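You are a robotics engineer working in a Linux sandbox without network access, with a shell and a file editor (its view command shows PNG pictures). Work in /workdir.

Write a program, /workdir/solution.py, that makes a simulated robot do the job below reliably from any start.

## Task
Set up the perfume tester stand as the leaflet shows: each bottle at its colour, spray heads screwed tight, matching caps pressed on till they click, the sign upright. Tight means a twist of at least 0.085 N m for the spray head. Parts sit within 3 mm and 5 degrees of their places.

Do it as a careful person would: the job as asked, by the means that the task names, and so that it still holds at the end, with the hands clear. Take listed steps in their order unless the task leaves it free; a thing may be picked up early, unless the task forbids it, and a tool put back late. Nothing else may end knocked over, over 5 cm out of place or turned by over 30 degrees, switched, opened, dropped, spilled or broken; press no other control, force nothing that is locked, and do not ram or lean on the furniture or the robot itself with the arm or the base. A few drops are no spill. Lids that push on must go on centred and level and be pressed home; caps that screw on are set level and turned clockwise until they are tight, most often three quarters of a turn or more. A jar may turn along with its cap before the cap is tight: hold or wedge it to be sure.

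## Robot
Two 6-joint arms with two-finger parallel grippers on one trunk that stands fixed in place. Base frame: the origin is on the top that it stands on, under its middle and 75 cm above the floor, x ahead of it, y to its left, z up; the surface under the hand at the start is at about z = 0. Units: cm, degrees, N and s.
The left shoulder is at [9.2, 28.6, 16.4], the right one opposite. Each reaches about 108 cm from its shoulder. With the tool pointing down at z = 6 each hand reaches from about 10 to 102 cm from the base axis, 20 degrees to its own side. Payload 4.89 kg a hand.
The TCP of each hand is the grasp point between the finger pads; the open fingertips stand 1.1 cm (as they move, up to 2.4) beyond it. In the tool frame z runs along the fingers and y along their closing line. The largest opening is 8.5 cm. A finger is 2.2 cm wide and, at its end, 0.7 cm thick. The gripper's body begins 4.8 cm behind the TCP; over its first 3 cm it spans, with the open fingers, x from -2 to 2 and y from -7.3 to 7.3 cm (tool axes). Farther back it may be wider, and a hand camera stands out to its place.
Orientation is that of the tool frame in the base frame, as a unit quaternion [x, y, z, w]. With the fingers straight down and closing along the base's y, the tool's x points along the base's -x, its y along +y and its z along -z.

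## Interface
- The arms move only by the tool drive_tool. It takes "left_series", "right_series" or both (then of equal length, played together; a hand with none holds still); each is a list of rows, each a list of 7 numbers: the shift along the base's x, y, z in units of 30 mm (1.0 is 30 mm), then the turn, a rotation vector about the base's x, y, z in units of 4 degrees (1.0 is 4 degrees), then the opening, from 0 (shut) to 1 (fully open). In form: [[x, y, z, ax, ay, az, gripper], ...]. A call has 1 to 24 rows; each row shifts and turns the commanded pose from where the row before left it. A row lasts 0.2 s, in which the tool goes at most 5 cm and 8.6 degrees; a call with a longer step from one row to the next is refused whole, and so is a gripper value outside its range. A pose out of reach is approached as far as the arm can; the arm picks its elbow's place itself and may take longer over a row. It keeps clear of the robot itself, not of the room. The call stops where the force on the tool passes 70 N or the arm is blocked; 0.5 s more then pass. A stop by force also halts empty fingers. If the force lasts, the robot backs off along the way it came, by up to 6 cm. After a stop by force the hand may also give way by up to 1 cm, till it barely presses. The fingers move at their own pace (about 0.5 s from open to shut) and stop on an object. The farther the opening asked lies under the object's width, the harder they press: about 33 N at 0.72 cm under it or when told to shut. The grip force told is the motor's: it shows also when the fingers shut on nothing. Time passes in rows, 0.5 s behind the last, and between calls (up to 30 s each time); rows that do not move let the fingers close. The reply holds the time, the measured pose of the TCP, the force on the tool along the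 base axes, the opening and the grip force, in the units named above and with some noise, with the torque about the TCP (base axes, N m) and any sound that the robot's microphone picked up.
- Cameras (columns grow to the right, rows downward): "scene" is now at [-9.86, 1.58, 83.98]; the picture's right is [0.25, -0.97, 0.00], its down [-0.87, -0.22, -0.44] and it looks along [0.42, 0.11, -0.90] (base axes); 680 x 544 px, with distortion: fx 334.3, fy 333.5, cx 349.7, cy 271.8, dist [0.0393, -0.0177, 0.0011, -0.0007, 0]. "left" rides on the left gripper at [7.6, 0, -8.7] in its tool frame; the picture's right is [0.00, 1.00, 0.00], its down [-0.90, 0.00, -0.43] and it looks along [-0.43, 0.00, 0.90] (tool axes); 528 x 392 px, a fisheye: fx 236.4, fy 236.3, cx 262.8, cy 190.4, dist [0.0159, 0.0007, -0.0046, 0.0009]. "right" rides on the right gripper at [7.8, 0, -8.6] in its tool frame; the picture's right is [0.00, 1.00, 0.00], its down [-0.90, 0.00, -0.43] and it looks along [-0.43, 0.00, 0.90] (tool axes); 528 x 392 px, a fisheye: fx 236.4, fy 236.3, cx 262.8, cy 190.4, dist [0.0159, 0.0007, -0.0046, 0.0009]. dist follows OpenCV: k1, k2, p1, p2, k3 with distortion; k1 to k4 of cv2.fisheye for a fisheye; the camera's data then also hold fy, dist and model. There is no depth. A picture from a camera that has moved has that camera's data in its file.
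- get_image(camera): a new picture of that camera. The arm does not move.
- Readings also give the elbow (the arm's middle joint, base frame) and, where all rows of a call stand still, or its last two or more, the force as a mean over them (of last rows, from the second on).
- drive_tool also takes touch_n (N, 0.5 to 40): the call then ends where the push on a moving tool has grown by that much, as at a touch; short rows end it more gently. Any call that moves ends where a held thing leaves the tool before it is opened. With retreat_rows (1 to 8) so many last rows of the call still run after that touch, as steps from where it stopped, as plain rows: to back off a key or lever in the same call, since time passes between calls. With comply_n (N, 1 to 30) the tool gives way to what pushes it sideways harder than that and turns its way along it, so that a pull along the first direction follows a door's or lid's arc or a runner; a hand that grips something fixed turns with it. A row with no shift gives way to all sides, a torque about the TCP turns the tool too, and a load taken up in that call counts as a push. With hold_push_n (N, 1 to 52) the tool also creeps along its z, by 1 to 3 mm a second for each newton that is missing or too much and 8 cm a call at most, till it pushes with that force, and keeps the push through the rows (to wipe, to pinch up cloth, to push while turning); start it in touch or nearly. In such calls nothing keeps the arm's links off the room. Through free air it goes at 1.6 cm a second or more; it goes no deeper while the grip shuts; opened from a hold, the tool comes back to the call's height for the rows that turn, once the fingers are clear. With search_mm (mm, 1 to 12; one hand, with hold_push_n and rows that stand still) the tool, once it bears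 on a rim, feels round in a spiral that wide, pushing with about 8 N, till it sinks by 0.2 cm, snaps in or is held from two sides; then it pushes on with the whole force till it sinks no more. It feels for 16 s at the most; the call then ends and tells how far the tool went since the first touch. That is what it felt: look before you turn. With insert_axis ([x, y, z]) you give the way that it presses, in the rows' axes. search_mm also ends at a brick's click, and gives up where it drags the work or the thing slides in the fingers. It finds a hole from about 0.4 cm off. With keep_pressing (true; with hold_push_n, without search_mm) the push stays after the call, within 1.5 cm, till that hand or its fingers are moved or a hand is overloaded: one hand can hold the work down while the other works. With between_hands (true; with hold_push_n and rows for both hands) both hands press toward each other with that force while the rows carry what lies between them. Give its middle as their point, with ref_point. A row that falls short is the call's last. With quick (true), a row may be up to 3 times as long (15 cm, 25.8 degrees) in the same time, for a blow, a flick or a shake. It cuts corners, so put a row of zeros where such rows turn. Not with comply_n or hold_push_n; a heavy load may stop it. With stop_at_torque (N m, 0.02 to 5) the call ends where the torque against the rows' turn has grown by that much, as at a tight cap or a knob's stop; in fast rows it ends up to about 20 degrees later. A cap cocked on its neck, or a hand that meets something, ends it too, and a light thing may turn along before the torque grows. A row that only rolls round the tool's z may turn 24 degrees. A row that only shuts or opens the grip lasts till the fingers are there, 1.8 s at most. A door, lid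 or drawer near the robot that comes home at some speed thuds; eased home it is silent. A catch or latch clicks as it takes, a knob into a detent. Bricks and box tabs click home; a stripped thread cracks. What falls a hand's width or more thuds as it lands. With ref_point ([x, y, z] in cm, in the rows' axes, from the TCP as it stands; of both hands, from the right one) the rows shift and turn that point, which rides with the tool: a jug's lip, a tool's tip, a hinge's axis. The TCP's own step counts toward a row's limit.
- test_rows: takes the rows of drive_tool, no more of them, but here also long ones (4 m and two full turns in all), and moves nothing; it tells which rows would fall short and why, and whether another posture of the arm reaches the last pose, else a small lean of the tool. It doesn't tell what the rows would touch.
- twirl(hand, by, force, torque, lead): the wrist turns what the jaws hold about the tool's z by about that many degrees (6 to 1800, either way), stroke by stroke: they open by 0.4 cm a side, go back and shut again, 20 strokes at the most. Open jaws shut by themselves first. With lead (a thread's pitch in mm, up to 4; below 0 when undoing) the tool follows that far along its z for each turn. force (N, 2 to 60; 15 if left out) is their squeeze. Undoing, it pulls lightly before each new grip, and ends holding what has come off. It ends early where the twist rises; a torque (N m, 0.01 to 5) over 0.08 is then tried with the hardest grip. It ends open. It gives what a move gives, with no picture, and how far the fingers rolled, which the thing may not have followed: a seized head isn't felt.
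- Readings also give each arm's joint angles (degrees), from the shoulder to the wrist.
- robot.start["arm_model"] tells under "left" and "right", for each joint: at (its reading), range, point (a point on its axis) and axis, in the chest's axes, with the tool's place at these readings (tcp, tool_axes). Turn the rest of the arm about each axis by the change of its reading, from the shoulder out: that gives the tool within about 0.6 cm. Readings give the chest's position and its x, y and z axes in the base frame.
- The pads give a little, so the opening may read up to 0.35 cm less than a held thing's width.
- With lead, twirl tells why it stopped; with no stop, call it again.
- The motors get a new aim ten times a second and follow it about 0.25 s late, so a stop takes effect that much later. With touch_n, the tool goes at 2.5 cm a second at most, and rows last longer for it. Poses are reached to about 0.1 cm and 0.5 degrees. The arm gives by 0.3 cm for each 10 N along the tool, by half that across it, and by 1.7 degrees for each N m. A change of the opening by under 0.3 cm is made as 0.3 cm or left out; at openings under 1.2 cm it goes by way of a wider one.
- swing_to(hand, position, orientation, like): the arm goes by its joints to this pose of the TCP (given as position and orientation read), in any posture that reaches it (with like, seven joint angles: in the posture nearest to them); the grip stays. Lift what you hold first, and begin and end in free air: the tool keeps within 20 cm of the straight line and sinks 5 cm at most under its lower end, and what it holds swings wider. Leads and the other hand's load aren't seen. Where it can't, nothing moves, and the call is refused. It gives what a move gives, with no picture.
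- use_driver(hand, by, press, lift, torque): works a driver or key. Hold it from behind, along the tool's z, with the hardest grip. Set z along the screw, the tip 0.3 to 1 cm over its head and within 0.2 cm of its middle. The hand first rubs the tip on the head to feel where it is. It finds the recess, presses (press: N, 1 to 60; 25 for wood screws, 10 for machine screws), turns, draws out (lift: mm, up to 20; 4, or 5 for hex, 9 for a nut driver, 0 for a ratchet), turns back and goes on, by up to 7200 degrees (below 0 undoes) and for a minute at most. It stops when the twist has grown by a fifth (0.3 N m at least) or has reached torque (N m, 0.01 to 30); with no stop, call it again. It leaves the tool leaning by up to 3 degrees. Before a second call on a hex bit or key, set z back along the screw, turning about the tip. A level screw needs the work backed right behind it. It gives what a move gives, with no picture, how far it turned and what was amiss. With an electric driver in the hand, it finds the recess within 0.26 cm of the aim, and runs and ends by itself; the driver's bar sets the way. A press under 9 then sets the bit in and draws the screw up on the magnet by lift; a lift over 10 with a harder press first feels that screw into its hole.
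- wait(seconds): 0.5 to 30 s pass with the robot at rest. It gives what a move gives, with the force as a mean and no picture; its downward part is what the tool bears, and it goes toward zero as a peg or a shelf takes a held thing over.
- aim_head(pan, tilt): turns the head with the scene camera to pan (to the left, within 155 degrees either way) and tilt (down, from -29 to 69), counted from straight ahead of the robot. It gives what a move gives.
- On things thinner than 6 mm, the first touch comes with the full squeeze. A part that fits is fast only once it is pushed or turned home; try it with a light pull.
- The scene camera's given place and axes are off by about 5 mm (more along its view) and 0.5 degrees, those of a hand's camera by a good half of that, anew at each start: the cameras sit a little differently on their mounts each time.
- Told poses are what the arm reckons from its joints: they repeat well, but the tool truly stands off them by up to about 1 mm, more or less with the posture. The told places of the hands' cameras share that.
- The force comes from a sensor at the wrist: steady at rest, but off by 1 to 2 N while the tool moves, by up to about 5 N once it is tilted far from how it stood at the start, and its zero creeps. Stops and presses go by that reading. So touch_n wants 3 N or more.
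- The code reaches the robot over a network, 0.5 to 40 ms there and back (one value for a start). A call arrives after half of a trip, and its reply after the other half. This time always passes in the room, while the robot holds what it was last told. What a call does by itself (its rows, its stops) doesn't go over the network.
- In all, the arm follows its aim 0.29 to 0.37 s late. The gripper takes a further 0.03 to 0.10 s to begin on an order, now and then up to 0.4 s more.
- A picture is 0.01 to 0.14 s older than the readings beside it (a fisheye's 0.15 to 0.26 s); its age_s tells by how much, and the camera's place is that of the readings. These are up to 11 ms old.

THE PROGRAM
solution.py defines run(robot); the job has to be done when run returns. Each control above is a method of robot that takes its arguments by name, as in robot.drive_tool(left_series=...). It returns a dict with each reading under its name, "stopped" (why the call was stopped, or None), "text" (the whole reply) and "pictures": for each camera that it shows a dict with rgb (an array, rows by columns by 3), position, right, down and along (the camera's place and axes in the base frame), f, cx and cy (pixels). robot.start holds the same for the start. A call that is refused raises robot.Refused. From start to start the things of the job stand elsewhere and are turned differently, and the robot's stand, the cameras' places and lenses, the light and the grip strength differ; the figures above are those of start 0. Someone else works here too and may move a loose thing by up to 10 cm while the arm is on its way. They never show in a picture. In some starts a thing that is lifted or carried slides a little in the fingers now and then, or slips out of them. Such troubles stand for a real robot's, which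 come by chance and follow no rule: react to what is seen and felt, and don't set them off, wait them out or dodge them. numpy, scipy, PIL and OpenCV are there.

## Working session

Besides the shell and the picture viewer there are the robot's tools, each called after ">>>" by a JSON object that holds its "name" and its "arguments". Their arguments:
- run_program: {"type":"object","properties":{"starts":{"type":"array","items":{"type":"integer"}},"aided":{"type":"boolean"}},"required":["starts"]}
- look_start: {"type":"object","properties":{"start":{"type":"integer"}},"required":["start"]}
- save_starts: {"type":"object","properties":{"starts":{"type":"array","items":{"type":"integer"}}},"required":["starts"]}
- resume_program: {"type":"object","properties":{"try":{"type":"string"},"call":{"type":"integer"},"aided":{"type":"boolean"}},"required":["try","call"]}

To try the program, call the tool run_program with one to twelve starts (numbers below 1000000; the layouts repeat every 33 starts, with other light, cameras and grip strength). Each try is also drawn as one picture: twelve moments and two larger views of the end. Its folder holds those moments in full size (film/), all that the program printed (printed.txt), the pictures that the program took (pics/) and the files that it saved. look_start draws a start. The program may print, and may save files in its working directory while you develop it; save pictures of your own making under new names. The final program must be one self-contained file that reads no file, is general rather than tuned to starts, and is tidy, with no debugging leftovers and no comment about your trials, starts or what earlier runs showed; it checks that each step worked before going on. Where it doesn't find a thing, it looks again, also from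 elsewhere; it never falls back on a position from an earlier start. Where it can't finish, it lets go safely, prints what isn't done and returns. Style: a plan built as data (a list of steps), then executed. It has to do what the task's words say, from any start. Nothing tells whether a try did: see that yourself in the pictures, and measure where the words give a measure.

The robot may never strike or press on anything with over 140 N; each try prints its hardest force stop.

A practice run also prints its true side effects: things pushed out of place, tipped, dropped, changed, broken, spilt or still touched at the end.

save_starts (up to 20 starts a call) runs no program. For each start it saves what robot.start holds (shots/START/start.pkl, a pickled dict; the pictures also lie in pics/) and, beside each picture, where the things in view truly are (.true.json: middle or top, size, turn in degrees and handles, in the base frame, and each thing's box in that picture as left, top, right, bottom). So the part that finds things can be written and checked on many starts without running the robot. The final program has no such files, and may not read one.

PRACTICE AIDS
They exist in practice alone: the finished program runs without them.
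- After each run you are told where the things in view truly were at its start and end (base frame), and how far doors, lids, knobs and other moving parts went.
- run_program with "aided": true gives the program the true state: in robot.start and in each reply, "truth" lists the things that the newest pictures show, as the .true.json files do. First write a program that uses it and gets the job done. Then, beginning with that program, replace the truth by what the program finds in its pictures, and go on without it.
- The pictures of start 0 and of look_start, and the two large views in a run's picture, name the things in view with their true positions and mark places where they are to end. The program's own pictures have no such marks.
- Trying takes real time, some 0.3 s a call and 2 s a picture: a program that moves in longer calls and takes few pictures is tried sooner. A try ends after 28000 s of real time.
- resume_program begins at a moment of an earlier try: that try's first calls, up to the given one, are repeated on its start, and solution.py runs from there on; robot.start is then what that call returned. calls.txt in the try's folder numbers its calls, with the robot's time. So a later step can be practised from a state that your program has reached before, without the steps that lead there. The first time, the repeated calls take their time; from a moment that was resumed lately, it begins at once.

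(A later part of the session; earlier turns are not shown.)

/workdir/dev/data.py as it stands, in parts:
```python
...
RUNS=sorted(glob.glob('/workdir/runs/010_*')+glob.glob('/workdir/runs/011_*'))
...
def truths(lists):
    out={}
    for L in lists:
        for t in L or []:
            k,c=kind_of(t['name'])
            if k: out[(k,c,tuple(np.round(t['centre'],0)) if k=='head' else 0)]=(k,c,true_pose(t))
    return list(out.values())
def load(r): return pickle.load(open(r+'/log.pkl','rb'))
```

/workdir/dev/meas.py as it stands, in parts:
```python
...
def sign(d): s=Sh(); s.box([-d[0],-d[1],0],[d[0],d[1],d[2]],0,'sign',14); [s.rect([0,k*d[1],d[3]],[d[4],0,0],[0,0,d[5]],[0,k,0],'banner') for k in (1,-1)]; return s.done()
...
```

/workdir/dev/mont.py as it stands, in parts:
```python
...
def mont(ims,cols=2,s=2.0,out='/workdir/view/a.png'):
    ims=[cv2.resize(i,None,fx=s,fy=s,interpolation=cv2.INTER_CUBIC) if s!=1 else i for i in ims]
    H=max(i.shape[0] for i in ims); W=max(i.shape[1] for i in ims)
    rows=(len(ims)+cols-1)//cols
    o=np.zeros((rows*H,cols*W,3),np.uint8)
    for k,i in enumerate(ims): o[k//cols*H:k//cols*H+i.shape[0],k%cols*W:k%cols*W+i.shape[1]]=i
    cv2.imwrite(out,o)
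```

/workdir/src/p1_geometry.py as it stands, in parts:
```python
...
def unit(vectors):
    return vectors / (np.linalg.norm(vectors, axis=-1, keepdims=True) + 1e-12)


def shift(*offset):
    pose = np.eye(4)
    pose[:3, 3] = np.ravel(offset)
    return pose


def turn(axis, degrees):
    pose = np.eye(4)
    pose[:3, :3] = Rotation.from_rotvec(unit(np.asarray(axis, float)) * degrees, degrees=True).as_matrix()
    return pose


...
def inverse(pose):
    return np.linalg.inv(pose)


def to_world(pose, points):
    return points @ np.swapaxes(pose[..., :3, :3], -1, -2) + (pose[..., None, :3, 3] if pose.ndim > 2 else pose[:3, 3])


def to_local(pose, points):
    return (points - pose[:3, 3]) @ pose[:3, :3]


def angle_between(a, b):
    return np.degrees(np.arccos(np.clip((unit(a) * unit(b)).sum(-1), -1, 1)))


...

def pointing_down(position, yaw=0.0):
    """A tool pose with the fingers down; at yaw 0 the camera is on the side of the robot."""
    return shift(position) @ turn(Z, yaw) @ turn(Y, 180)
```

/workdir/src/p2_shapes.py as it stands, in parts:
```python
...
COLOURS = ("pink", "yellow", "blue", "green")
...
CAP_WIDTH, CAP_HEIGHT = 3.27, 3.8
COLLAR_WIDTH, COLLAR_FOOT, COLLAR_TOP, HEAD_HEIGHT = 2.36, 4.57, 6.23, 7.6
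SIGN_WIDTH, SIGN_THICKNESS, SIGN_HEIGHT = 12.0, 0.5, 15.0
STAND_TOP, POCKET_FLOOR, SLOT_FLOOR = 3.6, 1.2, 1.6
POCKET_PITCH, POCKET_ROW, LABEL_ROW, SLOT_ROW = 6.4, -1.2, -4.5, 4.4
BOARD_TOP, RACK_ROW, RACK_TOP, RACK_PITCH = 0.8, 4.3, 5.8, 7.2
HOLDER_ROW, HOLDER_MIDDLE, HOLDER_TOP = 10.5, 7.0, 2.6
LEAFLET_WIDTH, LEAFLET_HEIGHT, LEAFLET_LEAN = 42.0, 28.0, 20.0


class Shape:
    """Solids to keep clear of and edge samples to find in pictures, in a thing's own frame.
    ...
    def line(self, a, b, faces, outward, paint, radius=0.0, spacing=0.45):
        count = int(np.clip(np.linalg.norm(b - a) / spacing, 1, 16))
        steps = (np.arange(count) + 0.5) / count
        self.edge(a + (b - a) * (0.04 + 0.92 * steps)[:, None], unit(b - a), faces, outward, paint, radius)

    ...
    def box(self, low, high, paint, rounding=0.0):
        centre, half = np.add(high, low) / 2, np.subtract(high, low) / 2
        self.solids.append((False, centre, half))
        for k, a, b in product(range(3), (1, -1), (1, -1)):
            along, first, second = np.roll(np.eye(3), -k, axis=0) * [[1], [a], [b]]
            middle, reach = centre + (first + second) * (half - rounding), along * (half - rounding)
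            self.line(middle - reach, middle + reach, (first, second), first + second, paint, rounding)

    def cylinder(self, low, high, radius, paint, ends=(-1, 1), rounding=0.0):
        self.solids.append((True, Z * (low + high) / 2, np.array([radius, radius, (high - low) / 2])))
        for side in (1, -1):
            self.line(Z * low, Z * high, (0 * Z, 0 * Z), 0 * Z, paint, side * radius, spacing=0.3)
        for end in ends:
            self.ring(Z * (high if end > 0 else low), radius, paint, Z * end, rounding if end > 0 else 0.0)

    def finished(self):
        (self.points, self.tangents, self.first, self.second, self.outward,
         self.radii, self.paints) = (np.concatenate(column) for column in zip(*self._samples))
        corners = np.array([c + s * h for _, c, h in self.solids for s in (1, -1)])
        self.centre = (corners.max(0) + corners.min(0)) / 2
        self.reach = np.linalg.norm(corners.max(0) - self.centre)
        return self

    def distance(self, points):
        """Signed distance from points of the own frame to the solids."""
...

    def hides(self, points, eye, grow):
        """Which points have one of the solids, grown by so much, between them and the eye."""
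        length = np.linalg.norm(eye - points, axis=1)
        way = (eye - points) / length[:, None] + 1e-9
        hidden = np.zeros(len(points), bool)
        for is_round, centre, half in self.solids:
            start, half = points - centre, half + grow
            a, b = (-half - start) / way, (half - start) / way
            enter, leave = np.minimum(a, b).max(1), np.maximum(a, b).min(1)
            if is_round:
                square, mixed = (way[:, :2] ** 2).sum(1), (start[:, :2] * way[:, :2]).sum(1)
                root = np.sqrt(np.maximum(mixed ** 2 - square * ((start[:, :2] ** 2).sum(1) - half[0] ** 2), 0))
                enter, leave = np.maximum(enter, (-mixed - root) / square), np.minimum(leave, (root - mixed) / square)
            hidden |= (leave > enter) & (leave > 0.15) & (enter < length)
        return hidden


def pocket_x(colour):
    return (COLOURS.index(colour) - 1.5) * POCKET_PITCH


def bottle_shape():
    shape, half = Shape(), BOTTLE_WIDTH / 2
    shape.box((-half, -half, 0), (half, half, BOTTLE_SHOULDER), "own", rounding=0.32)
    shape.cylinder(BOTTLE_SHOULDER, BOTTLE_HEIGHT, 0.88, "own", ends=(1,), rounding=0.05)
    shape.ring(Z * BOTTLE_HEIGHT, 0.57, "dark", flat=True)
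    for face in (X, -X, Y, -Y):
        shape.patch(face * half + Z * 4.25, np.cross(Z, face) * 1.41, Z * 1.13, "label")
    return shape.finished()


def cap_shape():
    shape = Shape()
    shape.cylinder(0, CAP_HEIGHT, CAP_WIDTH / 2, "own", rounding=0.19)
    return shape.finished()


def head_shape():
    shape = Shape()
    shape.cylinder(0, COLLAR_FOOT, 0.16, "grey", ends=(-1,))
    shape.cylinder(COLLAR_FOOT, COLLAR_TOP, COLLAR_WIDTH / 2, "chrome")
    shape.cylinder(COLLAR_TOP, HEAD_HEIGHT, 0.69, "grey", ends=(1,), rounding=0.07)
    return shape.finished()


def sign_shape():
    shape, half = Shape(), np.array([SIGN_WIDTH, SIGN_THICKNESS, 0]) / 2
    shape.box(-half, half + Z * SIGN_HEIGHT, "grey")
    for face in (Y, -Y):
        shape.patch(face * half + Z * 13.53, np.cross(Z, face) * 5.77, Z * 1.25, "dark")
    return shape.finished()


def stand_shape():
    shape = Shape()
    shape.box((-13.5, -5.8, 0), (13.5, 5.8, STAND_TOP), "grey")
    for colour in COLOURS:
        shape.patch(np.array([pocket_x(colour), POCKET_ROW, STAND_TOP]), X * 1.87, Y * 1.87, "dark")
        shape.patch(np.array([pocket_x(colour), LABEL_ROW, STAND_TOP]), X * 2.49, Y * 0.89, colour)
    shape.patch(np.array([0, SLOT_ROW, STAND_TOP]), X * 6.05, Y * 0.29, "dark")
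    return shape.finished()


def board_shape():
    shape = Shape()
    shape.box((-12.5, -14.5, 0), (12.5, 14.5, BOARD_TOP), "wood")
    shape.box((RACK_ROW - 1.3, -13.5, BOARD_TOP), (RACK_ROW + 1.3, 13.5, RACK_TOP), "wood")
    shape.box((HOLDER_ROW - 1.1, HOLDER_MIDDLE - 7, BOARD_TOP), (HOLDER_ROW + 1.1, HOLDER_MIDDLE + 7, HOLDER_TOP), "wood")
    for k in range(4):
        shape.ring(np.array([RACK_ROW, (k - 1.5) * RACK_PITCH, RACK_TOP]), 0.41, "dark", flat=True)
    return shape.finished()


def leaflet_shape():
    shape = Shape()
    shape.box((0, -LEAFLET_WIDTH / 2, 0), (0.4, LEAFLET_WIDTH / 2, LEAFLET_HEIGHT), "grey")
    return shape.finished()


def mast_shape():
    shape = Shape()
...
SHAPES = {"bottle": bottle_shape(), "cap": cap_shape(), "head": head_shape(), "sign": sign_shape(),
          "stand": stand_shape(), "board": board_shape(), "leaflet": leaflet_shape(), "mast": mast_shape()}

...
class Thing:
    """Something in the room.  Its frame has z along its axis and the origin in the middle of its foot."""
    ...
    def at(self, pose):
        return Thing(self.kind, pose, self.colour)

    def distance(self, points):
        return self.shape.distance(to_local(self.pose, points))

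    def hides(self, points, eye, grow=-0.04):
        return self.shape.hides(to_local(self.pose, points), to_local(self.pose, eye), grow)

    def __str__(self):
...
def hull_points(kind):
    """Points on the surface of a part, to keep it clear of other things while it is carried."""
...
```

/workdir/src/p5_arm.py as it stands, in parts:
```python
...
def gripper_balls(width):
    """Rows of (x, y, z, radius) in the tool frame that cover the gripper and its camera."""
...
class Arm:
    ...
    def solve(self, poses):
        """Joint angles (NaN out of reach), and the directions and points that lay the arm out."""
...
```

```bash
cd /workdir; python3 - <<'E'
s=open('src/p2_shapes.py').read()
old=s[s.index("    def hides(self, points, eye, grow):"):s.index("def pocket_x")]
new='''    def depth(self, eye, ways, grow):
        """How far each ray from the eye goes till it meets the solids, grown by so much."""
        nearest, ways = np.full(len(ways), np.inf), ways + 1e-9
        for is_round, centre, half in self.solids:
            start, half = eye - centre, half + grow
            a, b = (-half - start) / ways, (half - start) / ways
            enter, leave = np.minimum(a, b).max(1), np.maximum(a, b).min(1)
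            if is_round:
                square, mixed = (ways[:, :2] ** 2).sum(1), ways[:, :2] @ start[:2]
                root = np.sqrt(np.maximum(mixed ** 2 - square * (start[:2] @ start[:2] - half[0] ** 2), 0))
                enter, leave = np.maximum(enter, (-mixed - root) / square), np.minimum(leave, (root - mixed) / square)
            nearest = np.where((leave > enter) & (enter > 0), np.minimum(nearest, enter), nearest)
        return nearest

    def outline(self, eye):
        """The edge samples that face the eye: their numbers, points and ways out of their paint."""
        sight = eye - self.points
        across = np.cross(self.tangents, sight)
        span, length = np.linalg.norm(across, axis=1), np.linalg.norm(sight, axis=1)
        limb = ~self.first.any(1)
        toward = unit(np.cross(across, self.tangents))
        across = unit(across) * np.sign(np.where(limb, self.radii, (across * self.outward).sum(1)))[:, None]
        radii = np.abs(self.radii)[:, None]
        points = self.points + radii * unit(across + toward * radii / span[:, None])
        first, second = ((sight * face).sum(1) / length for face in (self.first, self.second))
        flat = (self.first == self.second).all(1)
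        shown = limb | (np.maximum(first, second) > 0.2) & (flat | (first * second < 0) | (self.radii == 0))
        crease = ~flat & (np.minimum(first, second) > 0)
        chosen = np.flatnonzero(shown & (span > 0.3 * length))
        return chosen, points[chosen], across[chosen], crease[chosen]


'''
s=s.replace(old,new)
s=s.replace('''    def hides(self, points, eye, grow=-0.04):
        return self.shape.hides(to_local(self.pose, points), to_local(self.pose, eye), grow)
''','''    def depth(self, eye, ways, grow):
        depths, sight = np.full(len(ways), np.inf), self.centre - eye
        near = np.flatnonzero(sight @ sight - (ways @ sight) ** 2 < (self.shape.reach + grow) ** 2)
        if len(near):
            depths[near] = self.shape.depth(to_local(self.pose, eye), ways[near] @ self.pose[:3, :3], grow)
        return depths
''')
open('src/p2_shapes.py','w').write(s)
E
cat > src/p3_views.py <<'E'
# ---------------------------------------------------------------------------------- pictures

HUES = {"pink": (292, 362, 0.12), "yellow": (43, 75, 0.15), "blue": (178, 228, 0.18), "green": (95, 168, 0.15),
        "wood": (12, 43, 0.2), "cloth": (238, 284, 0.2)}
PAINTS = (*HUES, "grey", "white", "dark", "any")
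CLOTH_TINT = np.array([0.70, 0.58, 1.0])


def ramp(values, low, high):
    return np.clip((values - low) / (high - low), 0, 1)


def paint_maps(rgb):
    """How well each pixel shows each of PAINTS, with the colour cast taken from the table cloth."""
    hue, saturation, value = cv2.split(cv2.cvtColor(rgb, cv2.COLOR_RGB2HSV))
    cloth = (np.abs(hue - 262) < 24) & (saturation > 0.28) & (value > 0.3) & (value < 0.97)
    if cloth.sum() > 2000:
        gains = CLOTH_TINT / np.median(rgb[cloth] / rgb[cloth][:, 2:], axis=0)
        gains = (gains / gains.max()).astype(np.float32)
        rgb = rgb * (gains + (1 - gains) * rgb ** 8)
    hue, saturation, value = cv2.split(cv2.cvtColor(cv2.GaussianBlur(rgb, (0, 0), 0.6), cv2.COLOR_RGB2HSV))
    lit = ramp(value, 0.08, 0.16)
    maps = [ramp((high - low) / 2 - np.abs((hue - (high + low) / 2 + 180) % 360 - 180), -3, 3)
            * ramp(saturation, pale, pale + 0.12) * lit for low, high, pale in HUES.values()]
    return np.array(maps + [ramp(-saturation, -0.32, -0.14) * lit, 2 * rgb.min(2), -2 * rgb.max(2), 0 * hue])


def nudge(values):
    """The pose that shifts by the first three values and turns by the last three."""
    pose = shift(values[:3])
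    pose[:3, :3] = Rotation.from_rotvec(values[3:], degrees=True).as_matrix()
    return pose


def sample(image, pixels, method=cv2.INTER_LINEAR):
    return cv2.remap(image, pixels.astype(np.float32), None, method, borderMode=cv2.BORDER_REPLICATE)


class View:
    """A picture of a hand's fisheye camera.  The hand's mount corrects the camera's told pose."""

    def __init__(self, picture, hand):
        self.hand, self.told = hand, shift(picture["position"])
        self.told[:3, :3] = np.column_stack([picture["right"], picture["down"], picture["along"]])
        self.focal, self.middle = np.array([picture["f"], picture["fy"]]), np.array([picture["cx"], picture["cy"]])
        self.lens = [*picture["dist"][::-1], 1]
        self.rgb = picture["rgb"].astype(np.float32) / 255
        self.paints = paint_maps(self.rgb)
        self.clear = self.clear_of_gripper()

    @property
    def pose(self):
        return self.told @ nudge(self.hand.mount)

    def project(self, points, pose=None):
        local = to_local(self.pose if pose is None else pose, points)
        off_axis = np.hypot(local[..., :1], local[..., 1:2]) + 1e-9
        angle = np.arctan2(off_axis, local[..., 2:])
        bent = angle * np.polyval(self.lens, np.minimum(angle, 1.2) ** 2)
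        return self.middle + self.focal * local[..., :2] * bent / off_axis

    def clear_of_gripper(self):
        """The pixels inside the lens's circle that the gripper doesn't cover."""
        balls = gripper_balls(round(self.hand.width, 1))
        centres = to_world(self.hand.pose, balls[:, :3])
        ahead = to_local(self.pose, centres)[:, 2] > 2.5
        sizes = self.focal[0] * np.maximum(balls[:, 3], 0.1) / np.linalg.norm(centres - self.pose[:3, 3], axis=1)
        covered, clear = np.zeros((2, *self.rgb.shape[:2]), np.uint8)
        for pixel, size in zip(self.project(centres[ahead]), sizes[ahead]):
            cv2.circle(covered, pixel.round().astype(int), int(size) + 2, 1, -1)
        cv2.circle(clear, self.middle.astype(int), int(1.06 * self.focal[0]), 1, -1)
        clear[cv2.morphologyEx(covered, cv2.MORPH_CLOSE, np.ones((19, 19))) > 0] = 0
        return cv2.erode(clear, np.ones((5, 5)), borderValue=0) > 0

    def shows(self, points, things, grow=0.1):
        """Which points are in the picture with none of the things in front, and at which pixels."""
        pose = self.pose
        pixels, eye = self.project(points, pose), pose[:3, 3]
        columns, rows = np.clip(pixels.round(), 0, np.array(self.clear.shape[::-1]) - 1).astype(int).T
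        shown = self.clear[rows, columns]
        sight = points[shown] - eye
        ways, lengths = unit(sight), np.linalg.norm(sight, axis=1)
        shown[shown] = np.all([thing.depth(eye, ways, grow) > lengths - 0.5 for thing in things], axis=0)
        return shown, rows, columns

    def edges(self, thing, others, reach):
        """Looks for the thing's edges up to so many pixels from where they should be.

        Gives the samples' points in the thing's frame, their normals in the picture, and how far
        along these an edge of the right paint lies (NaN where there is none).
        """
        pose, shape = self.pose, thing.shape
        eye = to_local(thing.pose, pose[:3, 3])
        chosen, local, outward, crease = shape.outline(eye)
        keep = self.shows(to_world(thing.pose, local), [other for other in others if other is not thing])[0]
        keep &= shape.depth(eye, unit(local - eye), -0.1) > np.linalg.norm(local - eye, axis=1) - 0.1
        chosen, local, outward, crease = chosen[keep], local[keep], outward[keep], crease[keep]
        if len(local) < 2:
            return np.zeros((0, 3)), np.zeros((0, 2)), np.zeros(0)
        pixels, ahead, outside = self.project(to_world(thing.pose, local + 0.02 * np.array(
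            [0 * local, shape.tangents[chosen], outward])).reshape(3, -1, 3), pose)
        normals = unit(ahead - pixels)[:, ::-1] * (1, -1)
        normals *= np.sign(((outside - pixels) * normals).sum(1))[:, None]
        steps = np.arange(-reach - 2, reach + 2.1, 0.5)
        probes = pixels[:, None] + normals[:, None] * steps[:, None]
        colours = sample(self.rgb, probes, cv2.INTER_CUBIC)
        contrast = np.linalg.norm(colours[:, 2:] - colours[:, :-2], axis=2)
        before, peak, after = contrast[:, 2:-4], contrast[:, 3:-3], contrast[:, 4:-2]
        numbers = np.array([PAINTS.index(thing.colour if name == "own" else name) for name in shape.paints[chosen]])
        paint = sample(self.paints.reshape(-1, self.paints.shape[2]), probes + np.outer(numbers, (0, len(self.rgb)))[:, None])
        leaves = ramp(paint[:, 1:-7] - paint[:, 7:-1], 0.05, 0.4)
        leaves[crease | (numbers == PAINTS.index("any"))] = 1
        merit = np.sqrt(peak) * leaves * (peak >= before) * (peak > after) * (peak > 0.03) / (1 + (steps[4:-4] / reach) ** 2)
        best = np.arange(len(local)), merit.argmax(1)
        offsets = steps[4:-4][best[1]] + 0.25 * (before - after)[best] / (before - 2 * peak + after - 1e-9)[best]
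        return local, normals, np.where(merit[best] > 0, offsets, np.nan)

    def support(self, thing, others):
        """For each edge sample in view, how well the picture bears it out (0 to 1)."""
        return np.nan_to_num(np.exp(-(self.edges(thing, others, 2)[2] / 1.1) ** 2))


# ---------------------------------------------------------------------------------- fitting

FREE = (1, 1, 1, 15, 15, 15)
SLIDING = (1, 1, 0, 0, 0, 15)
RESTING = (1, 1, 0.05, 1, 1, 15)
IN_GRIP = (0.6, 0.03, 0.6, 0.25, 10, 0.5)
MOUNT = (0.4, 0.4, 0.6, 0.4, 0.4, 0.4)


def fit(views, things, others, spread, reaches=(5, 3, 2), axes=None, with_mount=False):
    """Moves the things, and if asked the camera's mount, so that their edges meet those in the views.

    The spread tells how far a thing may be off along and about the given axes (the base's by default).
    """
    hand, others = views[0].hand, [*others, *(thing for thing in things if thing not in others)]
    frames = [shift(thing.centre) @ shift(0, 0, 0) for thing in things]
    for frame in frames:
        frame[:3, :3] = np.eye(3) if axes is None else axes[:3, :3]
    origins, mount = [inverse(frame) @ thing.pose for frame, thing in zip(frames, things)], hand.mount
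    scale = np.concatenate([np.multiply(MOUNT, with_mount), np.tile(spread, len(things))])
    basis = np.diag(scale)[scale > 0]

    def apply(state):
        values = (state @ basis).reshape(-1, 6)
        hand.mount = mount + values[0]
        for thing, frame, origin, value in zip(things, frames, origins, values[1:]):
            thing.pose = frame @ nudge(value) @ origin

    def positions(state):
        apply(state)
        return np.concatenate([(view.project(to_world(thing.pose, local)) * normals).sum(1)
                               for view, thing, local, normals, _ in matches])

    state = np.zeros(len(basis))
    for reach in reaches:
        matches = [(view, thing, *view.edges(thing, others, reach)) for view in views for thing in things]
        offsets = np.concatenate([match[-1] for match in matches])
        found = np.isfinite(offsets)
        now = positions(state)
        slopes = np.array([positions(state + 1e-3 * axis) - now for axis in np.eye(len(state))]).T[found] / 1e-3
        offsets, step = offsets[found], 0 * state
        for tolerance in reach * np.array([1, 0.6, 0.4, 0.3, 0.3]):
            weighted = slopes.T / (1 + ((offsets - slopes @ step) / tolerance) ** 2)
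            step = np.linalg.solve(weighted @ slopes + np.eye(len(state)), weighted @ offsets - state)
        state = state + step
        apply(state)


def support(views, thing, others):
    """The share of the thing's edges that the views bear out; few edges in view count against it."""
    shares = np.concatenate([view.support(thing, others) for view in views])
    return shares.sum() / (len(shares) + 8)


E
python3 - <<'E'
s=open('/workdir/src/p2_shapes.py').read()
s=s.replace('"label")','"white")').replace('"chrome")','"grey")')
s=s.replace('X * 1.87, Y * 1.87, "dark")','X * 1.87, Y * 1.87, "any")')
s=s.replace('shape.box(-half, half + Z * SIGN_HEIGHT, "grey")','shape.box(-half, half + Z * SIGN_HEIGHT, "grey")')
open('/workdir/src/p2_shapes.py','w').write(s)
E
cat > dev/build.sh <<'E'
cd /workdir; cat src/p1_geometry.py src/p2_shapes.py src/p3_views.py $(ls src/p[4-9]*.py) > dev/lib.py
E
sh dev/build.sh
cat >> dev/data.py <<'E'
class FakeHand:
    def __init__(s): s.mount=np.zeros(6)
def views_of(L,hand=None):
    import lib
    hand=hand or FakeHand(); out=[]
    for l in L:
        hand.pose,hand.width=l[2],l[3]; out.append(lib.View(l[4],hand))
    return out
def draw(v,things,s=2,others=None,crop=None):
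    import lib,cv2
    im=cv2.resize((v.rgb[:,:,::-1]*255).astype(np.uint8),None,fx=s,fy=s,interpolation=cv2.INTER_CUBIC)
    for t in things:
        loc,n,o=v.edges(t,others or things,2)
        for q,oo in zip(v.project(lib.to_world(t.pose,loc)),o):
            cv2.circle(im,tuple(int(x) for x in np.round((q+0.5)*s-0.5)),1,(0,0,0) if np.isnan(oo) else ((0,0,255) if abs(oo)<1 else (255,255,0)),-1)
    return im
E
cat > /tmp/a.py <<'E'
import sys; sys.path.insert(0,'/workdir/dev')
from data import *; from mont import *; from lib import *
pal=np.array([(200,120,255),(0,255,255),(255,120,0),(0,200,0),(40,80,130),(90,20,60),(255,255,255)])
ims=[]
for r in [RUNS[i] for i in (4,5,6)]:
  st,L=load(r); V=views_of(L)
  for k in (1,):
    v=V[k]; ims.append((v.rgb[:,:,::-1]*255*(0.5+0.5*v.clear[...,None])).astype(np.uint8)); ims.append(np.clip(np.tensordot(v.paints[:7],pal,(0,0)),0,255).astype(np.uint8))
mont(ims[::2]+ims[1::2],3,1.25)
E
python3 /tmp/a.py
```

```text
(no output)
```

View /workdir/view/a.png

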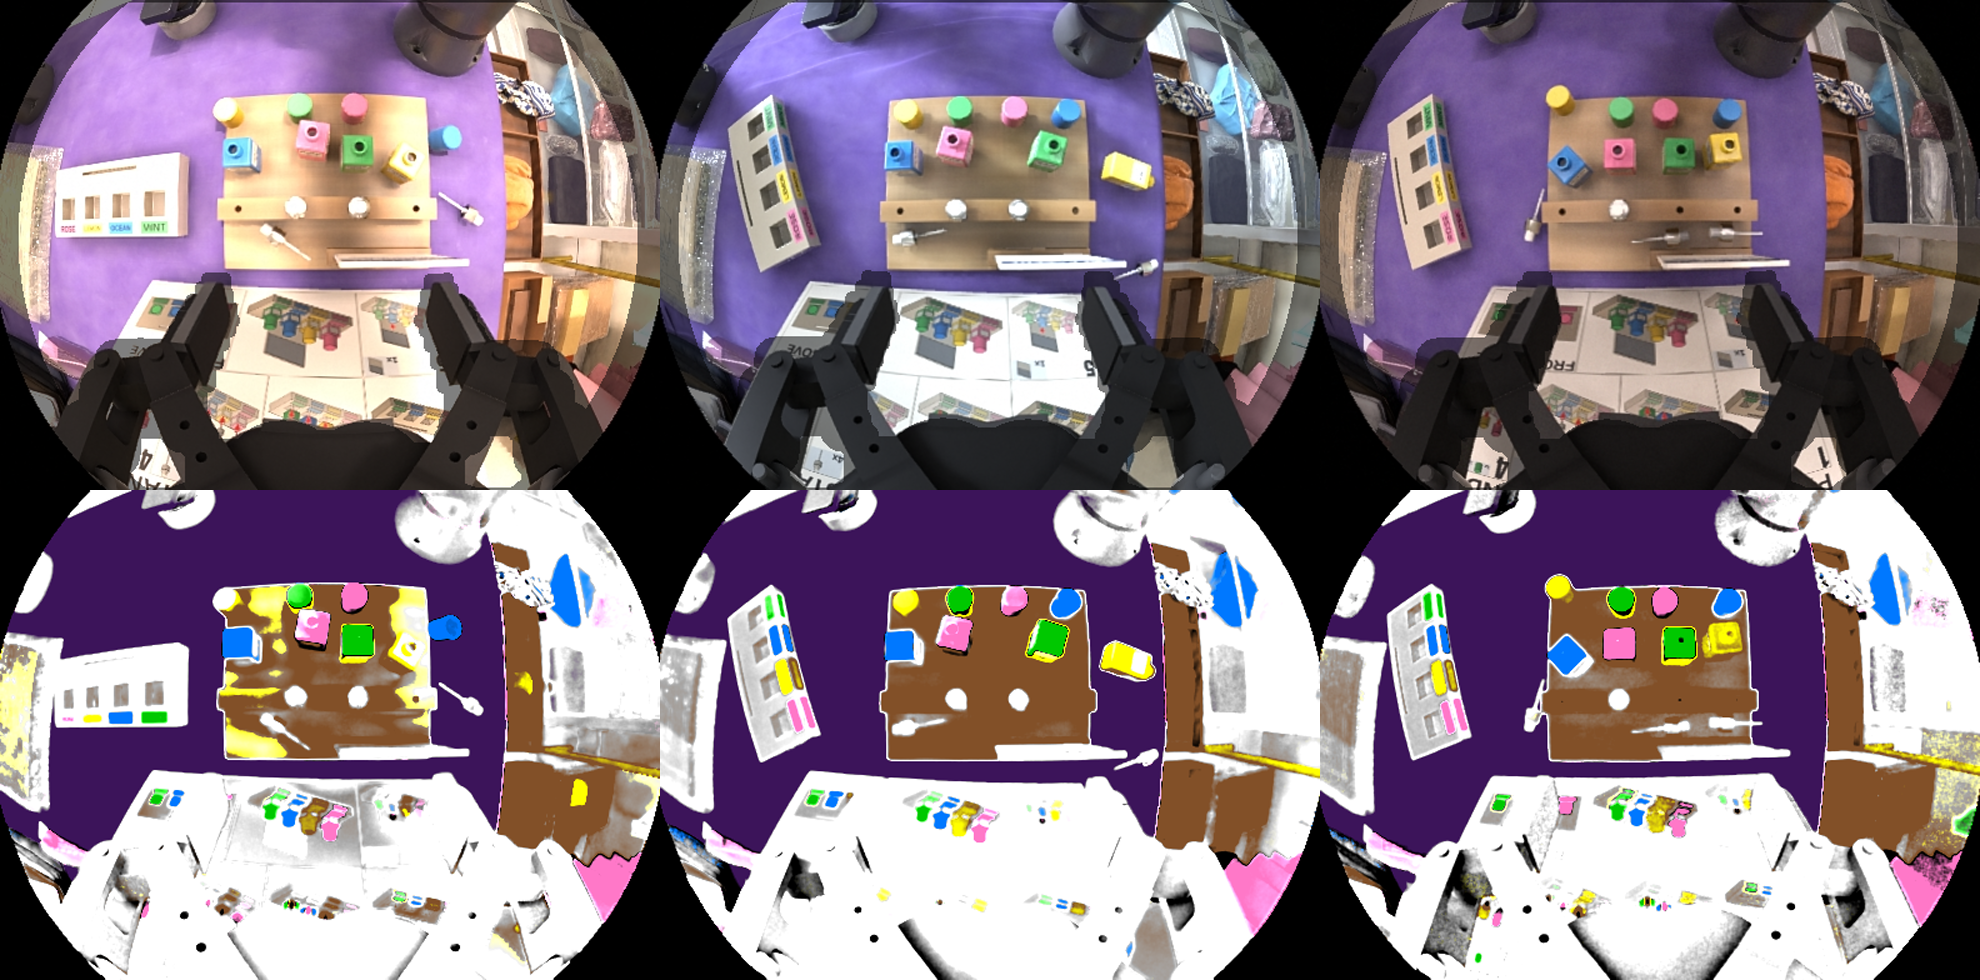

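```bash
cd /workdir; python3 - <<'E'
s=open('src/p3_views.py').read()
s=s.replace('''    lit = ramp(value, 0.08, 0.16)
    maps = [ramp((high - low) / 2 - np.abs((hue - (high + low) / 2 + 180) % 360 - 180), -3, 3)
            * ramp(saturation, pale, pale + 0.12) * lit for low, high, pale in HUES.values()]
''','''    lit, glare = ramp(value, 0.08, 0.16), 0.45 * ramp(rgb.min(2), 0.8, 0.95)
    hue -= 11 * (hue < 70) * ramp(rgb[..., 0], 0.9, 0.98) * ramp(-saturation, -0.6, -0.4)  # overexposed wood turns yellow
    maps = [ramp((high - low) / 2 - np.abs((hue - (high + low) / 2 + 180) % 360 - 180), -3, 3)
            * ramp(saturation, pale, pale + 0.12) * lit for low, high, pale in HUES.values()]
    maps[:len(COLOURS)] = np.maximum(maps[:len(COLOURS)], glare)
''')
s=s.replace("clear[cv2.morphologyEx(covered, cv2.MORPH_CLOSE, np.ones((19, 19))) > 0] = 0","clear[cv2.morphologyEx(np.maximum.accumulate(covered), cv2.MORPH_CLOSE, np.ones((13, 13))) > 0] = 0")
s=s.replace("frames = [shift(thing.centre) @ shift(0, 0, 0) for thing in things]","frames = [shift(thing.centre) for thing in things]")
open('src/p3_views.py','w').write(s)
s=open('src/p2_shapes.py').read()
s=s.replace('''        for side in (1, -1):
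            self.line(Z * low, Z * high, (0 * Z, 0 * Z), 0 * Z, paint, side * radius, spacing=0.3)
''','''        for side in (1, -1):
            self.line(Z * low, Z * high, (0 * Z, 0 * Z), side * X, paint, side * radius, spacing=0.3)
''')
s=s.replace('''def leaflet_shape():
    shape = Shape()
    shape.box((0, -LEAFLET_WIDTH / 2, 0), (0.4, LEAFLET_WIDTH / 2, LEAFLET_HEIGHT), "grey")
    return shape.finished()


''','').replace('"leaflet": leaflet_shape(), ','').replace("LEAFLET_WIDTH, LEAFLET_HEIGHT, LEAFLET_LEAN = 42.0, 28.0, 20.0\n","")
s=s.replace('''    shape.cylinder(0, CAP_HEIGHT, CAP_WIDTH / 2, "own", rounding=0.19)
''','''    shape.cylinder(0, CAP_HEIGHT, CAP_WIDTH / 2, "own", rounding=0.19)
''')
s=s.replace('''    @property
    def centre(self):
        return to_world(self.pose, self.shape.centre)
''','''    @property
    def centre(self):
        return to_world(self.pose, self.shape.centre)

    @property
    def axis(self):
        return self.pose[:3, 2]

    def paint_numbers(self, samples):
        return np.array([PAINTS.index(self.colour if name == "own" else name) for name in self.shape.paints[samples]])
''')
open('src/p2_shapes.py','w').write(s)
s=open('src/p3_views.py').read()
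s=s.replace('''np.array([PAINTS.index(thing.colour if name == "own" else name) for name in shape.paints[chosen]])''','thing.paint_numbers(chosen)')
open('src/p3_views.py','w').write(s)
E
cat > src/p4_finding.py <<'E'
# ---------------------------------------------------------------------------------- finding

LANDMARKS = {  # kind: the paint, place and size of a blob that gives it away
    "stand": ("green", (pocket_x("green"), LABEL_ROW, STAND_TOP), 0.9), "board": ("wood", (0, 0, BOARD_TOP), 7.0),
    "bottle": ("own", (0, 0, 3.6), 1.2), "cap": ("own", (0, 0, 2.0), 1.1), "head": ("grey", (0, 0, 5.9), 0.7)}
FIXTURES = ("stand", "board")


class Space:
    """A grid over the table whose cells hold how well the views agree on each paint there."""

    def __init__(self, views, known, step, height):
        eyes = np.array([view.pose[:2, 3] for view in views])
        self.views, self.step, self.low = views, step, np.append(eyes.min(0) - 26, step / 2)
        axes = [np.arange(low, high, step) for low, high in zip(self.low, (*eyes.max(0) + 26, height))]
        self.cells = np.stack(np.meshgrid(*axes, indexing="ij"), axis=-1)
        points = self.cells.reshape(-1, 3)
        votes, self.counts = np.zeros((PAINTS.index("grey") + 1, len(points)), np.float32), np.zeros(len(points), np.float32)
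        for view in views:
            shown, rows, columns = view.shows(points, known)
            votes[:, shown] += view.paints[:len(votes), rows[shown], columns[shown]]
            self.counts += shown
        self.agreement = (votes / (self.counts + 0.7)).reshape(-1, *self.cells.shape[:3])

    def read(self, paints, points):
        indices = np.clip(((points - self.low) / self.step).round().astype(int), 0, np.array(self.cells.shape[:3]) - 1)
        return self.agreement[(paints, *np.moveaxis(indices, -1, 0))]

    def blobs(self, paint, size, level=None):
        """The middles of blobs of this paint, the clearest first; with a level, only at that height."""
        layers = slice(None) if level is None else slice(int(level / self.step), int(level / self.step) + 1)
        field, cells = self.agreement[PAINTS.index(paint)][:, :, layers], self.cells[:, :, layers]
        narrow, wide = (ndimage.gaussian_filter(field, np.multiply(sigmas, size / self.step)) for sigmas in ((0.8, 0.8, 0.8), (2, 2, 0.8)))
        contrast = narrow - wide
        peaks = (contrast == ndimage.maximum_filter(contrast, 2 * int(1.3 * size / self.step) + 1)) & (contrast > 0.07)
        return cells[peaks][np.argsort(-contrast[peaks])]

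    def likeness(self, thing, poses):
        """For each pose, how much more of the thing's paint lies just inside its edges than just outside."""
        shape = thing.shape
        samples = np.flatnonzero(thing.paint_numbers(slice(None)) < len(self.agreement))
        samples = samples[::len(samples) // 70 + 1]
        paints, outward = thing.paint_numbers(samples), unit(shape.outward[samples])
        surface = shape.points[samples] + np.abs(shape.radii[samples, None]) * outward
        inside, outside = (to_world(poses, surface + outward * self.step * depth) for depth in (-0.6, 1.6))
        sunk = np.maximum(-inside[..., 2].min(1), 0)
        return (self.read(paints, inside) - 0.7 * self.read(paints, outside)).mean(1) - 0.3 * sunk

    def guesses(self, thing, blob, count=2500, keep=3):
        """The few likeliest and clearly different poses of the thing with its landmark near the blob."""
        random, (_, landmark, size) = np.random.default_rng(0), LANDMARKS[thing.kind]
        loose = thing.kind not in FIXTURES
        angles = random.uniform(0, 360, (count, 3))
        angles[:, 1] = loose * np.choose(np.arange(count) % 4, [0, 90, 90, angles[:, 1] / 2])
        angles[angles[:, 1] == 90, 2] = 0
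        turns = Rotation.from_euler("ZXZ", angles, degrees=True)
        spread = np.array([1, 1, 1.5 * loose]) * np.clip(0.5 * size, 0.8 * self.step, 3)
        places = np.append(blob[:2], blob[2] if loose else landmark[2]) + random.normal(size=(count, 3)) * spread

        def rated(turns, places):
            poses = np.tile(np.eye(4), (len(places), 1, 1))
            poses[:, :3, :3], poses[:, :3, 3] = turns.as_matrix(), places - turns.apply(landmark)
            return self.likeness(thing, poses), poses

        ratings, poses = rated(turns, places)
        for _ in range(keep):
            best = ratings.argmax()
            turned, place, telling = turns[best], places[best], poses[:, :3, 2 if loose else 0]
            ratings[angle_between(telling, telling[best]) < 40] = -1
            for share in (0.8, 0.4, 0.2):
                tries = (Rotation.from_rotvec(random.normal(size=(150, 3)) * (0, 0, 10 * share), degrees=True) * turned,
                         place + random.normal(size=(150, 3)) * spread * share)
                rating, nearby = rated(*tries)
                turned, place = (choices[rating.argmax()] for choices in tries)
            yield rating.max(), thing.at(nearby[rating.argmax()])


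def overlaps(thing, others):
    """Whether the thing reaches well into one of the others.  A head's tube may be in a hole."""
    points = hull_points(thing.kind)
    points = to_world(thing.pose, points[points[:, 2] > COLLAR_FOOT] if thing.kind == "head" else points)
    return any(other.distance(points).min() < -0.6 for other in others if other is not thing)


def find(space, kind, colour, known, count=1):
    """Up to so many things of this kind that aren't known yet, the best borne out first."""
    paint, landmark, size = LANDMARKS[kind]
    blobs = space.blobs(colour if paint == "own" else paint, size, landmark[2] if kind in FIXTURES else None)
    blobs = [blob for blob in blobs[:60] if all(thing.distance(blob) > 0.2 for thing in known)][:4 + 4 * count]
    guesses = [guess for blob in blobs for guess in space.guesses(Thing(kind, None, colour), blob)]
    guesses.sort(key=lambda guess: -guess[0])
    rated = []
    for _, thing in [guess for guess in guesses if not overlaps(guess[1], known)][:2 + 5 * count]:
        if kind in FIXTURES:
            fit(space.views, [thing], known, SLIDING, (8, 5, 4))
        else:
            fit(space.views, [thing], known, FREE, (4, 3, 2, 2))
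        rated.append((support(space.views, thing, known), thing))
    found = []
    for rating, thing in sorted(rated, key=lambda pair: -pair[0]):
        thing.rating = rating
        if not overlaps(thing, known + found) and all(np.linalg.norm(thing.centre - other.centre) > 1 for other in found):
            found.append(thing)
    return found


E
sh dev/build.sh
cat > dev/t_find.py <<'E'
import sys,time; sys.path.insert(0,'/workdir/dev')
from data import *; from mont import *; from lib import *
np.set_printoptions(linewidth=200,suppress=True,precision=2)
def err(t,T):
    c=[(np.linalg.norm(t.centre-Thing(k,P).centre),P) for k,cc,P in T if k==t.kind and cc==t.colour]
    if not c: return 9,0,None
    d,P=min(c,key=lambda x:x[0]); a=angle_between(t.axis,P[:3,2])
    if t.kind in FIXTURES: a=angle_between(t.pose[:3,0],P[:3,0])
    if t.kind=='bottle': a=max(a,min(angle_between(t.pose[:3,0],s*P[:3,j]) for j in (0,1) for s in (1,-1)))
    return d,a,P
if __name__=='__main__':
  for r in [RUNS[int(i)] for i in sys.argv[1:]] or RUNS:
    st,L=load(r); T=truths([l[5] for l in L]); V=views_of(L); t0=time.time()
    if not any(k=='board' for k,_,_ in T): T.append(('board',None,shift(30.5,24,0)))
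    sp=Space(V[:-3],[],0.8,4); known=[]; s=r[-2:]
    for k in FIXTURES:
        F=find(sp,k,None,known); known.append(F[0]); s+=' %s %.2f/%.1f r%.2f(%.2f)'%(k,*err(F[0],T)[:2],F[0].rating,F[1].rating if len(F)>1 else 0)
    t1=time.time()
    fit(V,known,known,SLIDING,(8,6,4,3,2,1.5),with_mount=True)
    for t in known: s+=' | %s %s r%.2f'%(t.kind,t.pose[:2,3]-err(t,T)[2][:2,3],support(V,t,known))
    print(s,V[0].hand.mount,'t %.1f %.1f'%(t1-t0,time.time()-t1))
E
python3 dev/t_find.py
```

```text
33 stand 0.09/0.2 r0.53(0.19) board 0.31/0.2 r0.38(0.18) | stand [-0.01 -0.01] r0.79 | board [0.02 0.04] r0.51 [ 0.24 -0.3  -0.56 -0.6   0.06 -0.23] t 0.8 0.2
34 stand 0.45/0.4 r0.70(0.22) board 0.40/0.0 r0.45(0.17) | stand [ 0.04 -0.02] r0.84 | board [ 0.05 -0.08] r0.52 [-0.09  0.15  0.37 -0.31 -0.01  0.03] t 0.8 0.2
35 stand 0.30/0.0 r0.67(0.23) board 0.48/0.2 r0.43(0.19) | stand [-0.1  -0.05] r0.83 | board [-0.05 -0.08] r0.60 [ 0.16 -0.05 -0.43 -0.08  0.22  0.01] t 0.8 0.2
36 stand 0.33/0.2 r0.68(0.23) board 0.64/0.0 r0.37(0.21) | stand [-0.03  0.1 ] r0.89 | board [-0.08  0.06] r0.55 [ 0.38  0.06 -0.5  -0.44  0.21 -0.03] t 0.8 0.2
39 stand 0.19/0.1 r0.65(0.26) board 0.34/0.3 r0.53(0.30) | stand [0.08 0.1 ] r0.76 | board [0.06 0.15] r0.55 [ 0.02  0.08  0.12 -0.36  0.15  0.21] t 0.8 0.3
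40 stand 0.39/0.4 r0.63(0.28) board 0.38/0.3 r0.35(0.19) | stand [0.17 0.06] r0.85 | board [0.12 0.06] r0.49 [-0.03 -0.14 -0.49 -0.08  0.17  0.04] t 0.8 0.2
42 stand 0.54/0.5 r0.50(0.25) board 0.32/0.0 r0.48(0.20) | stand [ 0.04 -0.04] r0.87 | board [0.08 0.02] r0.59 [-0.18 -0.06 -0.46 -0.06 -0.29  0.16] t 0.8 0.3
43 stand 0.24/0.1 r0.71(0.23) board 0.29/0.3 r0.49(0.16) | stand [ 0.02 -0.15] r0.83 | board [ 0.03 -0.11] r0.54 [-0.02 -0.17 -0.3  -0.01 -0.03 -0.14] t 0.8 0.3
44 stand 0.44/0.2 r0.68(0.27) board 0.56/0.0 r0.39(0.23) | stand [-0.11  0.02] r0.87 | board [-0.11  0.02] r0.58 [-0.02  0.33 -0.41 -0.22  0.12  0.15] t 0.8 0.2
50 stand 0.38/0.4 r0.83(0.28) board 0.45/0.1 r0.50(0.23) | stand [ 0.06 -0.05] r0.85 | board [ 0.12 -0.02] r0.55 [-0.17 -0.19  0.11  0.13 -0.15  0.15] t 0.8 0.3
54 stand 0.72/0.2 r0.73(0.22) board 0.71/0.1 r0.56(0.20) | stand [0.1  0.08] r0.81 | board [0.07 0.06] r0.59 [-0.22  0.55  0.07 -0.31  0.08 -0.05] t 0.8 0.2
61 stand 0.42/0.4 r0.67(0.24) board 0.42/0.0 r0.47(0.21) | stand [-0.02  0.11] r0.85 | board [-0.14  0.12] r0.56 [ 0.16  0.26  0.37  0.05  0.14 -0.13] t 0.8 0.3
62 stand 0.46/0.2 r0.74(0.27) board 0.51/0.5 r0.40(0.21) | stand [0.08 0.  ] r0.82 | board [ 0.15 -0.01] r0.46 [ 0.42  0.01 -0.11 -0.05  0.05  0.12] t 0.8 0.2
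65 stand 0.23/0.6 r0.71(0.22) board 0.29/0.1 r0.46(0.18) | stand [ 0.07 -0.01] r0.84 | board [ 0.1  -0.02] r0.56 [-0.12  0.14 -0.25 -0.28  0.41 -0.04] t 0.8 0.2
```

```bash
cd /workdir; python3 - <<'E'
s=open('src/p2_shapes.py').read()
s=s.replace('13.5, RACK_TOP), "wood")','13.5, RACK_TOP), "any")').replace('HOLDER_TOP), "wood")','HOLDER_TOP), "any")')
open('src/p2_shapes.py','w').write(s)
E
sh dev/build.sh
cat > dev/t_parts.py <<'E'
from t_find import *
def setup(r):
    st,L=load(r); T=truths([l[5] for l in L]); V=views_of(L)
    sp=Space(V[:-3],[],0.8,4); known=[]
    for k in FIXTURES: known.append(find(sp,k,None,known)[0])
    fit(V,known,known,SLIDING,(8,6,4,3,2,1.5),with_mount=True)
    R=[]
    for lean in (-4,0,4):
        sg=Thing('sign',known[1].pose@shift(HOLDER_ROW,HOLDER_MIDDLE,BOARD_TOP)@turn(Y,lean)@turn(Z,-90)); fit(V,[sg],known,(0.3,1,0.1,1,4,2),(6,4,3,2)); R.append((support(V,sg,known),sg))
    rr,sg=max(R,key=lambda x:x[0]); known.append(sg); sg.rating=rr
    return T,V,known
if __name__=='__main__':
  for r in [RUNS[int(i)] for i in sys.argv[1:]] or RUNS:
    T,V,known=setup(r); t0=time.time(); s=r[-2:]+' sign %.2f/%.1f r%.2f'%(*err(known[2],T)[:2],known[2].rating)
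    sp=Space(V[:-3],known,0.4,11); t1=time.time()
    for k in ('bottle','cap'):
        s+='\n  '+k[0]
        for c in COLOURS:
            F=find(sp,k,c,known)
            if not F: s+=' NONE'; continue
            known.append(F[0]); d,a,_=err(F[0],T); a=min(a,180-a) if k=='cap' else a; s+=' %s%.2f/%.1f r%.2f(%.2f)'%('!!' if d>0.4 or a>5 else '',d,a,F[0].rating,F[1].rating if len(F)>1 else 0)
    F=find(sp,'head',None,known,4); s+='\n  h'
    for j,f in enumerate(F[:5]):
        d,a,_=err(f,T); s+=' %s%.2f/%.1f r%.2f'%('!!' if (d>0.4 or a>5) and j<4 else '',d,a,f.rating)
    print(s,'t %.1f %.1f'%(t1-t0,time.time()-t1))
E
cd dev; python3 t_parts.py
```

```text
33 sign 0.08/0.2 r0.70
  b 0.05/0.8 r0.58(0.28) 0.06/1.8 r0.59(0.21) 0.04/0.4 r0.66(0.46) 0.06/0.8 r0.56(0.46)
  c 0.14/1.6 r0.68(0.47) 0.19/1.5 r0.75(0.27) 0.15/0.6 r0.80(0.37) 0.19/2.8 r0.71(0.33)
  h 0.04/0.7 r0.71 0.08/1.7 r0.67 0.13/1.7 r0.61 0.29/4.6 r0.58 2.51/85.2 r0.41 t 1.6 4.7
34 sign 0.09/0.3 r0.66
  b 0.12/0.6 r0.52(0.22) !!1.63/90.3 r0.35(0.26) 0.13/0.6 r0.70(0.21) 0.14/1.0 r0.52(0.21)
  c 0.14/0.6 r0.81(0.51) 0.17/4.2 r0.81(0.35) 0.15/0.9 r0.79(0.25) 0.12/0.8 r0.80(0.29)
  h !!0.22/17.4 r0.65 0.16/1.8 r0.64 0.24/3.8 r0.63 0.19/0.3 r0.63 3.23/171.1 r0.39 t 1.4 4.4
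35 sign 0.13/0.2 r0.76
  b 0.10/0.4 r0.60(0.36) 0.30/1.8 r0.46(0.21) 0.13/0.3 r0.70(0.28) 0.12/0.4 r0.59(0.20)
  c 0.15/0.9 r0.80(0.46) 0.19/1.2 r0.79(0.34) 0.33/4.5 r0.79(0.34) 0.14/1.7 r0.73(0.34)
  h 0.10/0.7 r0.75 0.22/2.1 r0.69 0.11/3.4 r0.63 !!1.10/18.6 r0.44 43.49/154.6 r0.42 t 1.6 4.7
36 sign 0.10/0.1 r0.77
  b 0.12/0.4 r0.63(0.30) 0.21/1.8 r0.62(0.00) 0.12/0.3 r0.68(0.32) 0.14/0.7 r0.63(0.26)
  c 0.10/0.6 r0.74(0.41) 0.12/0.1 r0.70(0.29) 0.14/1.0 r0.85(0.46) 0.14/0.6 r0.74(0.29)
  h 0.11/0.4 r0.79 0.10/0.8 r0.73 0.26/3.7 r0.61 0.11/0.5 r0.60 3.42/139.0 r0.38 t 1.3 4.5
39 sign 0.23/0.2 r0.71
  b 0.14/0.2 r0.64(0.34) 0.18/1.0 r0.48(0.14) 0.12/0.5 r0.68(0.26) 0.17/1.2 r0.56(0.22)
  c 0.17/0.6 r0.77(0.44) 0.16/1.4 r0.62(0.20) !!0.21/32.8 r0.80(0.32) 0.17/0.9 r0.78(0.36)
  h 0.17/0.6 r0.69 0.17/2.0 r0.67 !!4.46/161.6 r0.42 !!2.55/77.0 r0.36 7.11/38.0 r0.32 t 2.0 5.2
40 sign 0.19/0.2 r0.64
  b 0.13/0.5 r0.56(0.44) !!2.11/88.7 r0.38(0.22) 0.10/1.0 r0.61(0.25) 0.11/0.5 r0.62(0.39)
  c 0.09/1.7 r0.78(0.37) 0.12/2.4 r0.70(0.33) 0.11/0.0 r0.84(0.38) 0.14/1.2 r0.76(0.32)
  h !!0.16/177.6 r0.70 0.13/1.4 r0.69 0.34/3.7 r0.64 0.36/4.1 r0.63 2.12/60.7 r0.40 t 2.0 5.0
42 sign 0.13/0.3 r0.84
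  b 0.08/0.2 r0.61(0.36) 0.12/0.3 r0.59(0.17) 0.07/0.5 r0.65(0.37) 0.10/0.6 r0.63(0.22)
  c 0.10/0.3 r0.73(0.48) 0.14/0.4 r0.82(0.38) 0.09/0.4 r0.81(0.38) 0.09/0.8 r0.75(0.31)
  h 0.10/0.6 r0.81 0.12/1.1 r0.66 0.30/4.3 r0.62 !!0.84/5.6 r0.53 1.80/55.3 r0.34 t 1.9 4.9
43 sign 0.10/0.5 r0.75
  b 0.13/1.1 r0.59(0.47) !!1.49/2.1 r0.42(0.22) 0.14/1.0 r0.61(0.43) 0.14/1.6 r0.55(0.15)
  c 0.17/1.0 r0.76(0.43) 0.23/0.3 r0.80(0.35) 0.35/3.1 r0.80(0.00) 0.17/1.3 r0.72(0.33)
  h 0.12/1.1 r0.73 0.19/2.6 r0.62 0.24/0.6 r0.59 !!1.24/9.3 r0.46 2.34/83.0 r0.40 t 2.1 5.0
44 sign 0.10/0.3 r0.78
  b 0.11/0.4 r0.66(0.51) 0.12/0.9 r0.63(0.21) 0.13/0.8 r0.67(0.22) 0.12/0.3 r0.60(0.18)
  c 0.19/0.6 r0.74(0.46) 0.23/0.9 r0.81(0.38) 0.17/0.5 r0.80(0.37) 0.17/0.7 r0.74(0.33)
  h 0.10/0.8 r0.79 !!0.37/6.5 r0.63 0.11/1.1 r0.60 !!1.05/10.0 r0.52 9.93/20.3 r0.35 t 2.3 5.2
50 sign 0.16/0.2 r0.83
  b 0.14/0.4 r0.68(0.36) !!0.82/166.6 r0.39(0.26) 0.13/0.7 r0.70(0.23) 0.16/0.7 r0.63(0.22)
  c 0.15/0.7 r0.77(0.49) 0.22/1.2 r0.81(0.28) 0.14/1.9 r0.83(0.37) 0.17/1.0 r0.77(0.41)
  h 0.19/0.9 r0.70 0.14/0.8 r0.66 0.35/5.0 r0.63 0.34/3.9 r0.58 1.83/56.0 r0.43 t 2.2 4.9
54 sign 0.16/0.5 r0.68
  b 0.12/0.4 r0.58(0.33) 0.16/1.0 r0.57(0.24) 0.11/0.9 r0.60(0.25) 0.10/0.5 r0.56(0.23)
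  c 0.06/0.6 r0.75(0.45) 0.10/0.8 r0.80(0.31) 0.11/1.6 r0.77(0.31) 0.13/1.3 r0.75(0.29)
  h 0.15/0.3 r0.69 0.14/0.9 r0.65 0.13/1.3 r0.65 0.10/1.0 r0.60 1.46/57.0 r0.33 t 1.7 5.0
61 sign 0.18/0.6 r0.79
  b 0.16/0.4 r0.64(0.23) !!0.19/23.4 r0.64(0.25) 0.14/0.3 r0.68(0.22) 0.19/0.4 r0.67(0.39)
  c 0.16/0.6 r0.74(0.45) 0.15/0.2 r0.78(0.39) 0.19/1.5 r0.81(0.21) 0.14/1.0 r0.71(0.25)
  h 0.31/1.3 r0.73 0.10/1.0 r0.72 0.28/4.8 r0.60 !!3.12/166.5 r0.38 2.90/102.4 r0.35 t 1.9 5.3
62 sign 0.19/0.4 r0.68
  b 0.11/0.5 r0.62(0.35) !!0.67/20.5 r0.47(0.22) 0.09/0.6 r0.65(0.22) 0.12/0.7 r0.58(0.20)
  c 0.16/0.2 r0.72(0.45) 0.23/1.0 r0.77(0.31) 0.19/1.7 r0.75(0.40) 0.18/1.4 r0.74(0.38)
  h !!0.10/178.0 r0.73 0.28/3.0 r0.63 !!0.40/6.8 r0.57 !!1.76/41.5 r0.43 28.97/81.4 r0.33 t 2.3 5.3
65 sign 0.15/0.4 r0.76
  b 0.15/0.9 r0.61(0.32) !!0.19/33.8 r0.63(0.18) 0.13/0.9 r0.63(0.47) 0.13/0.7 r0.67(0.19)
  c 0.13/0.5 r0.76(0.46) 0.16/0.4 r0.79(0.38) 0.16/0.4 r0.79(0.30) 0.12/1.5 r0.71(0.31)
  h 0.14/0.8 r0.65 0.09/0.3 r0.60 0.39/4.8 r0.59 0.30/3.0 r0.59 2.40/69.4 r0.33 t 2.2 5.3
```

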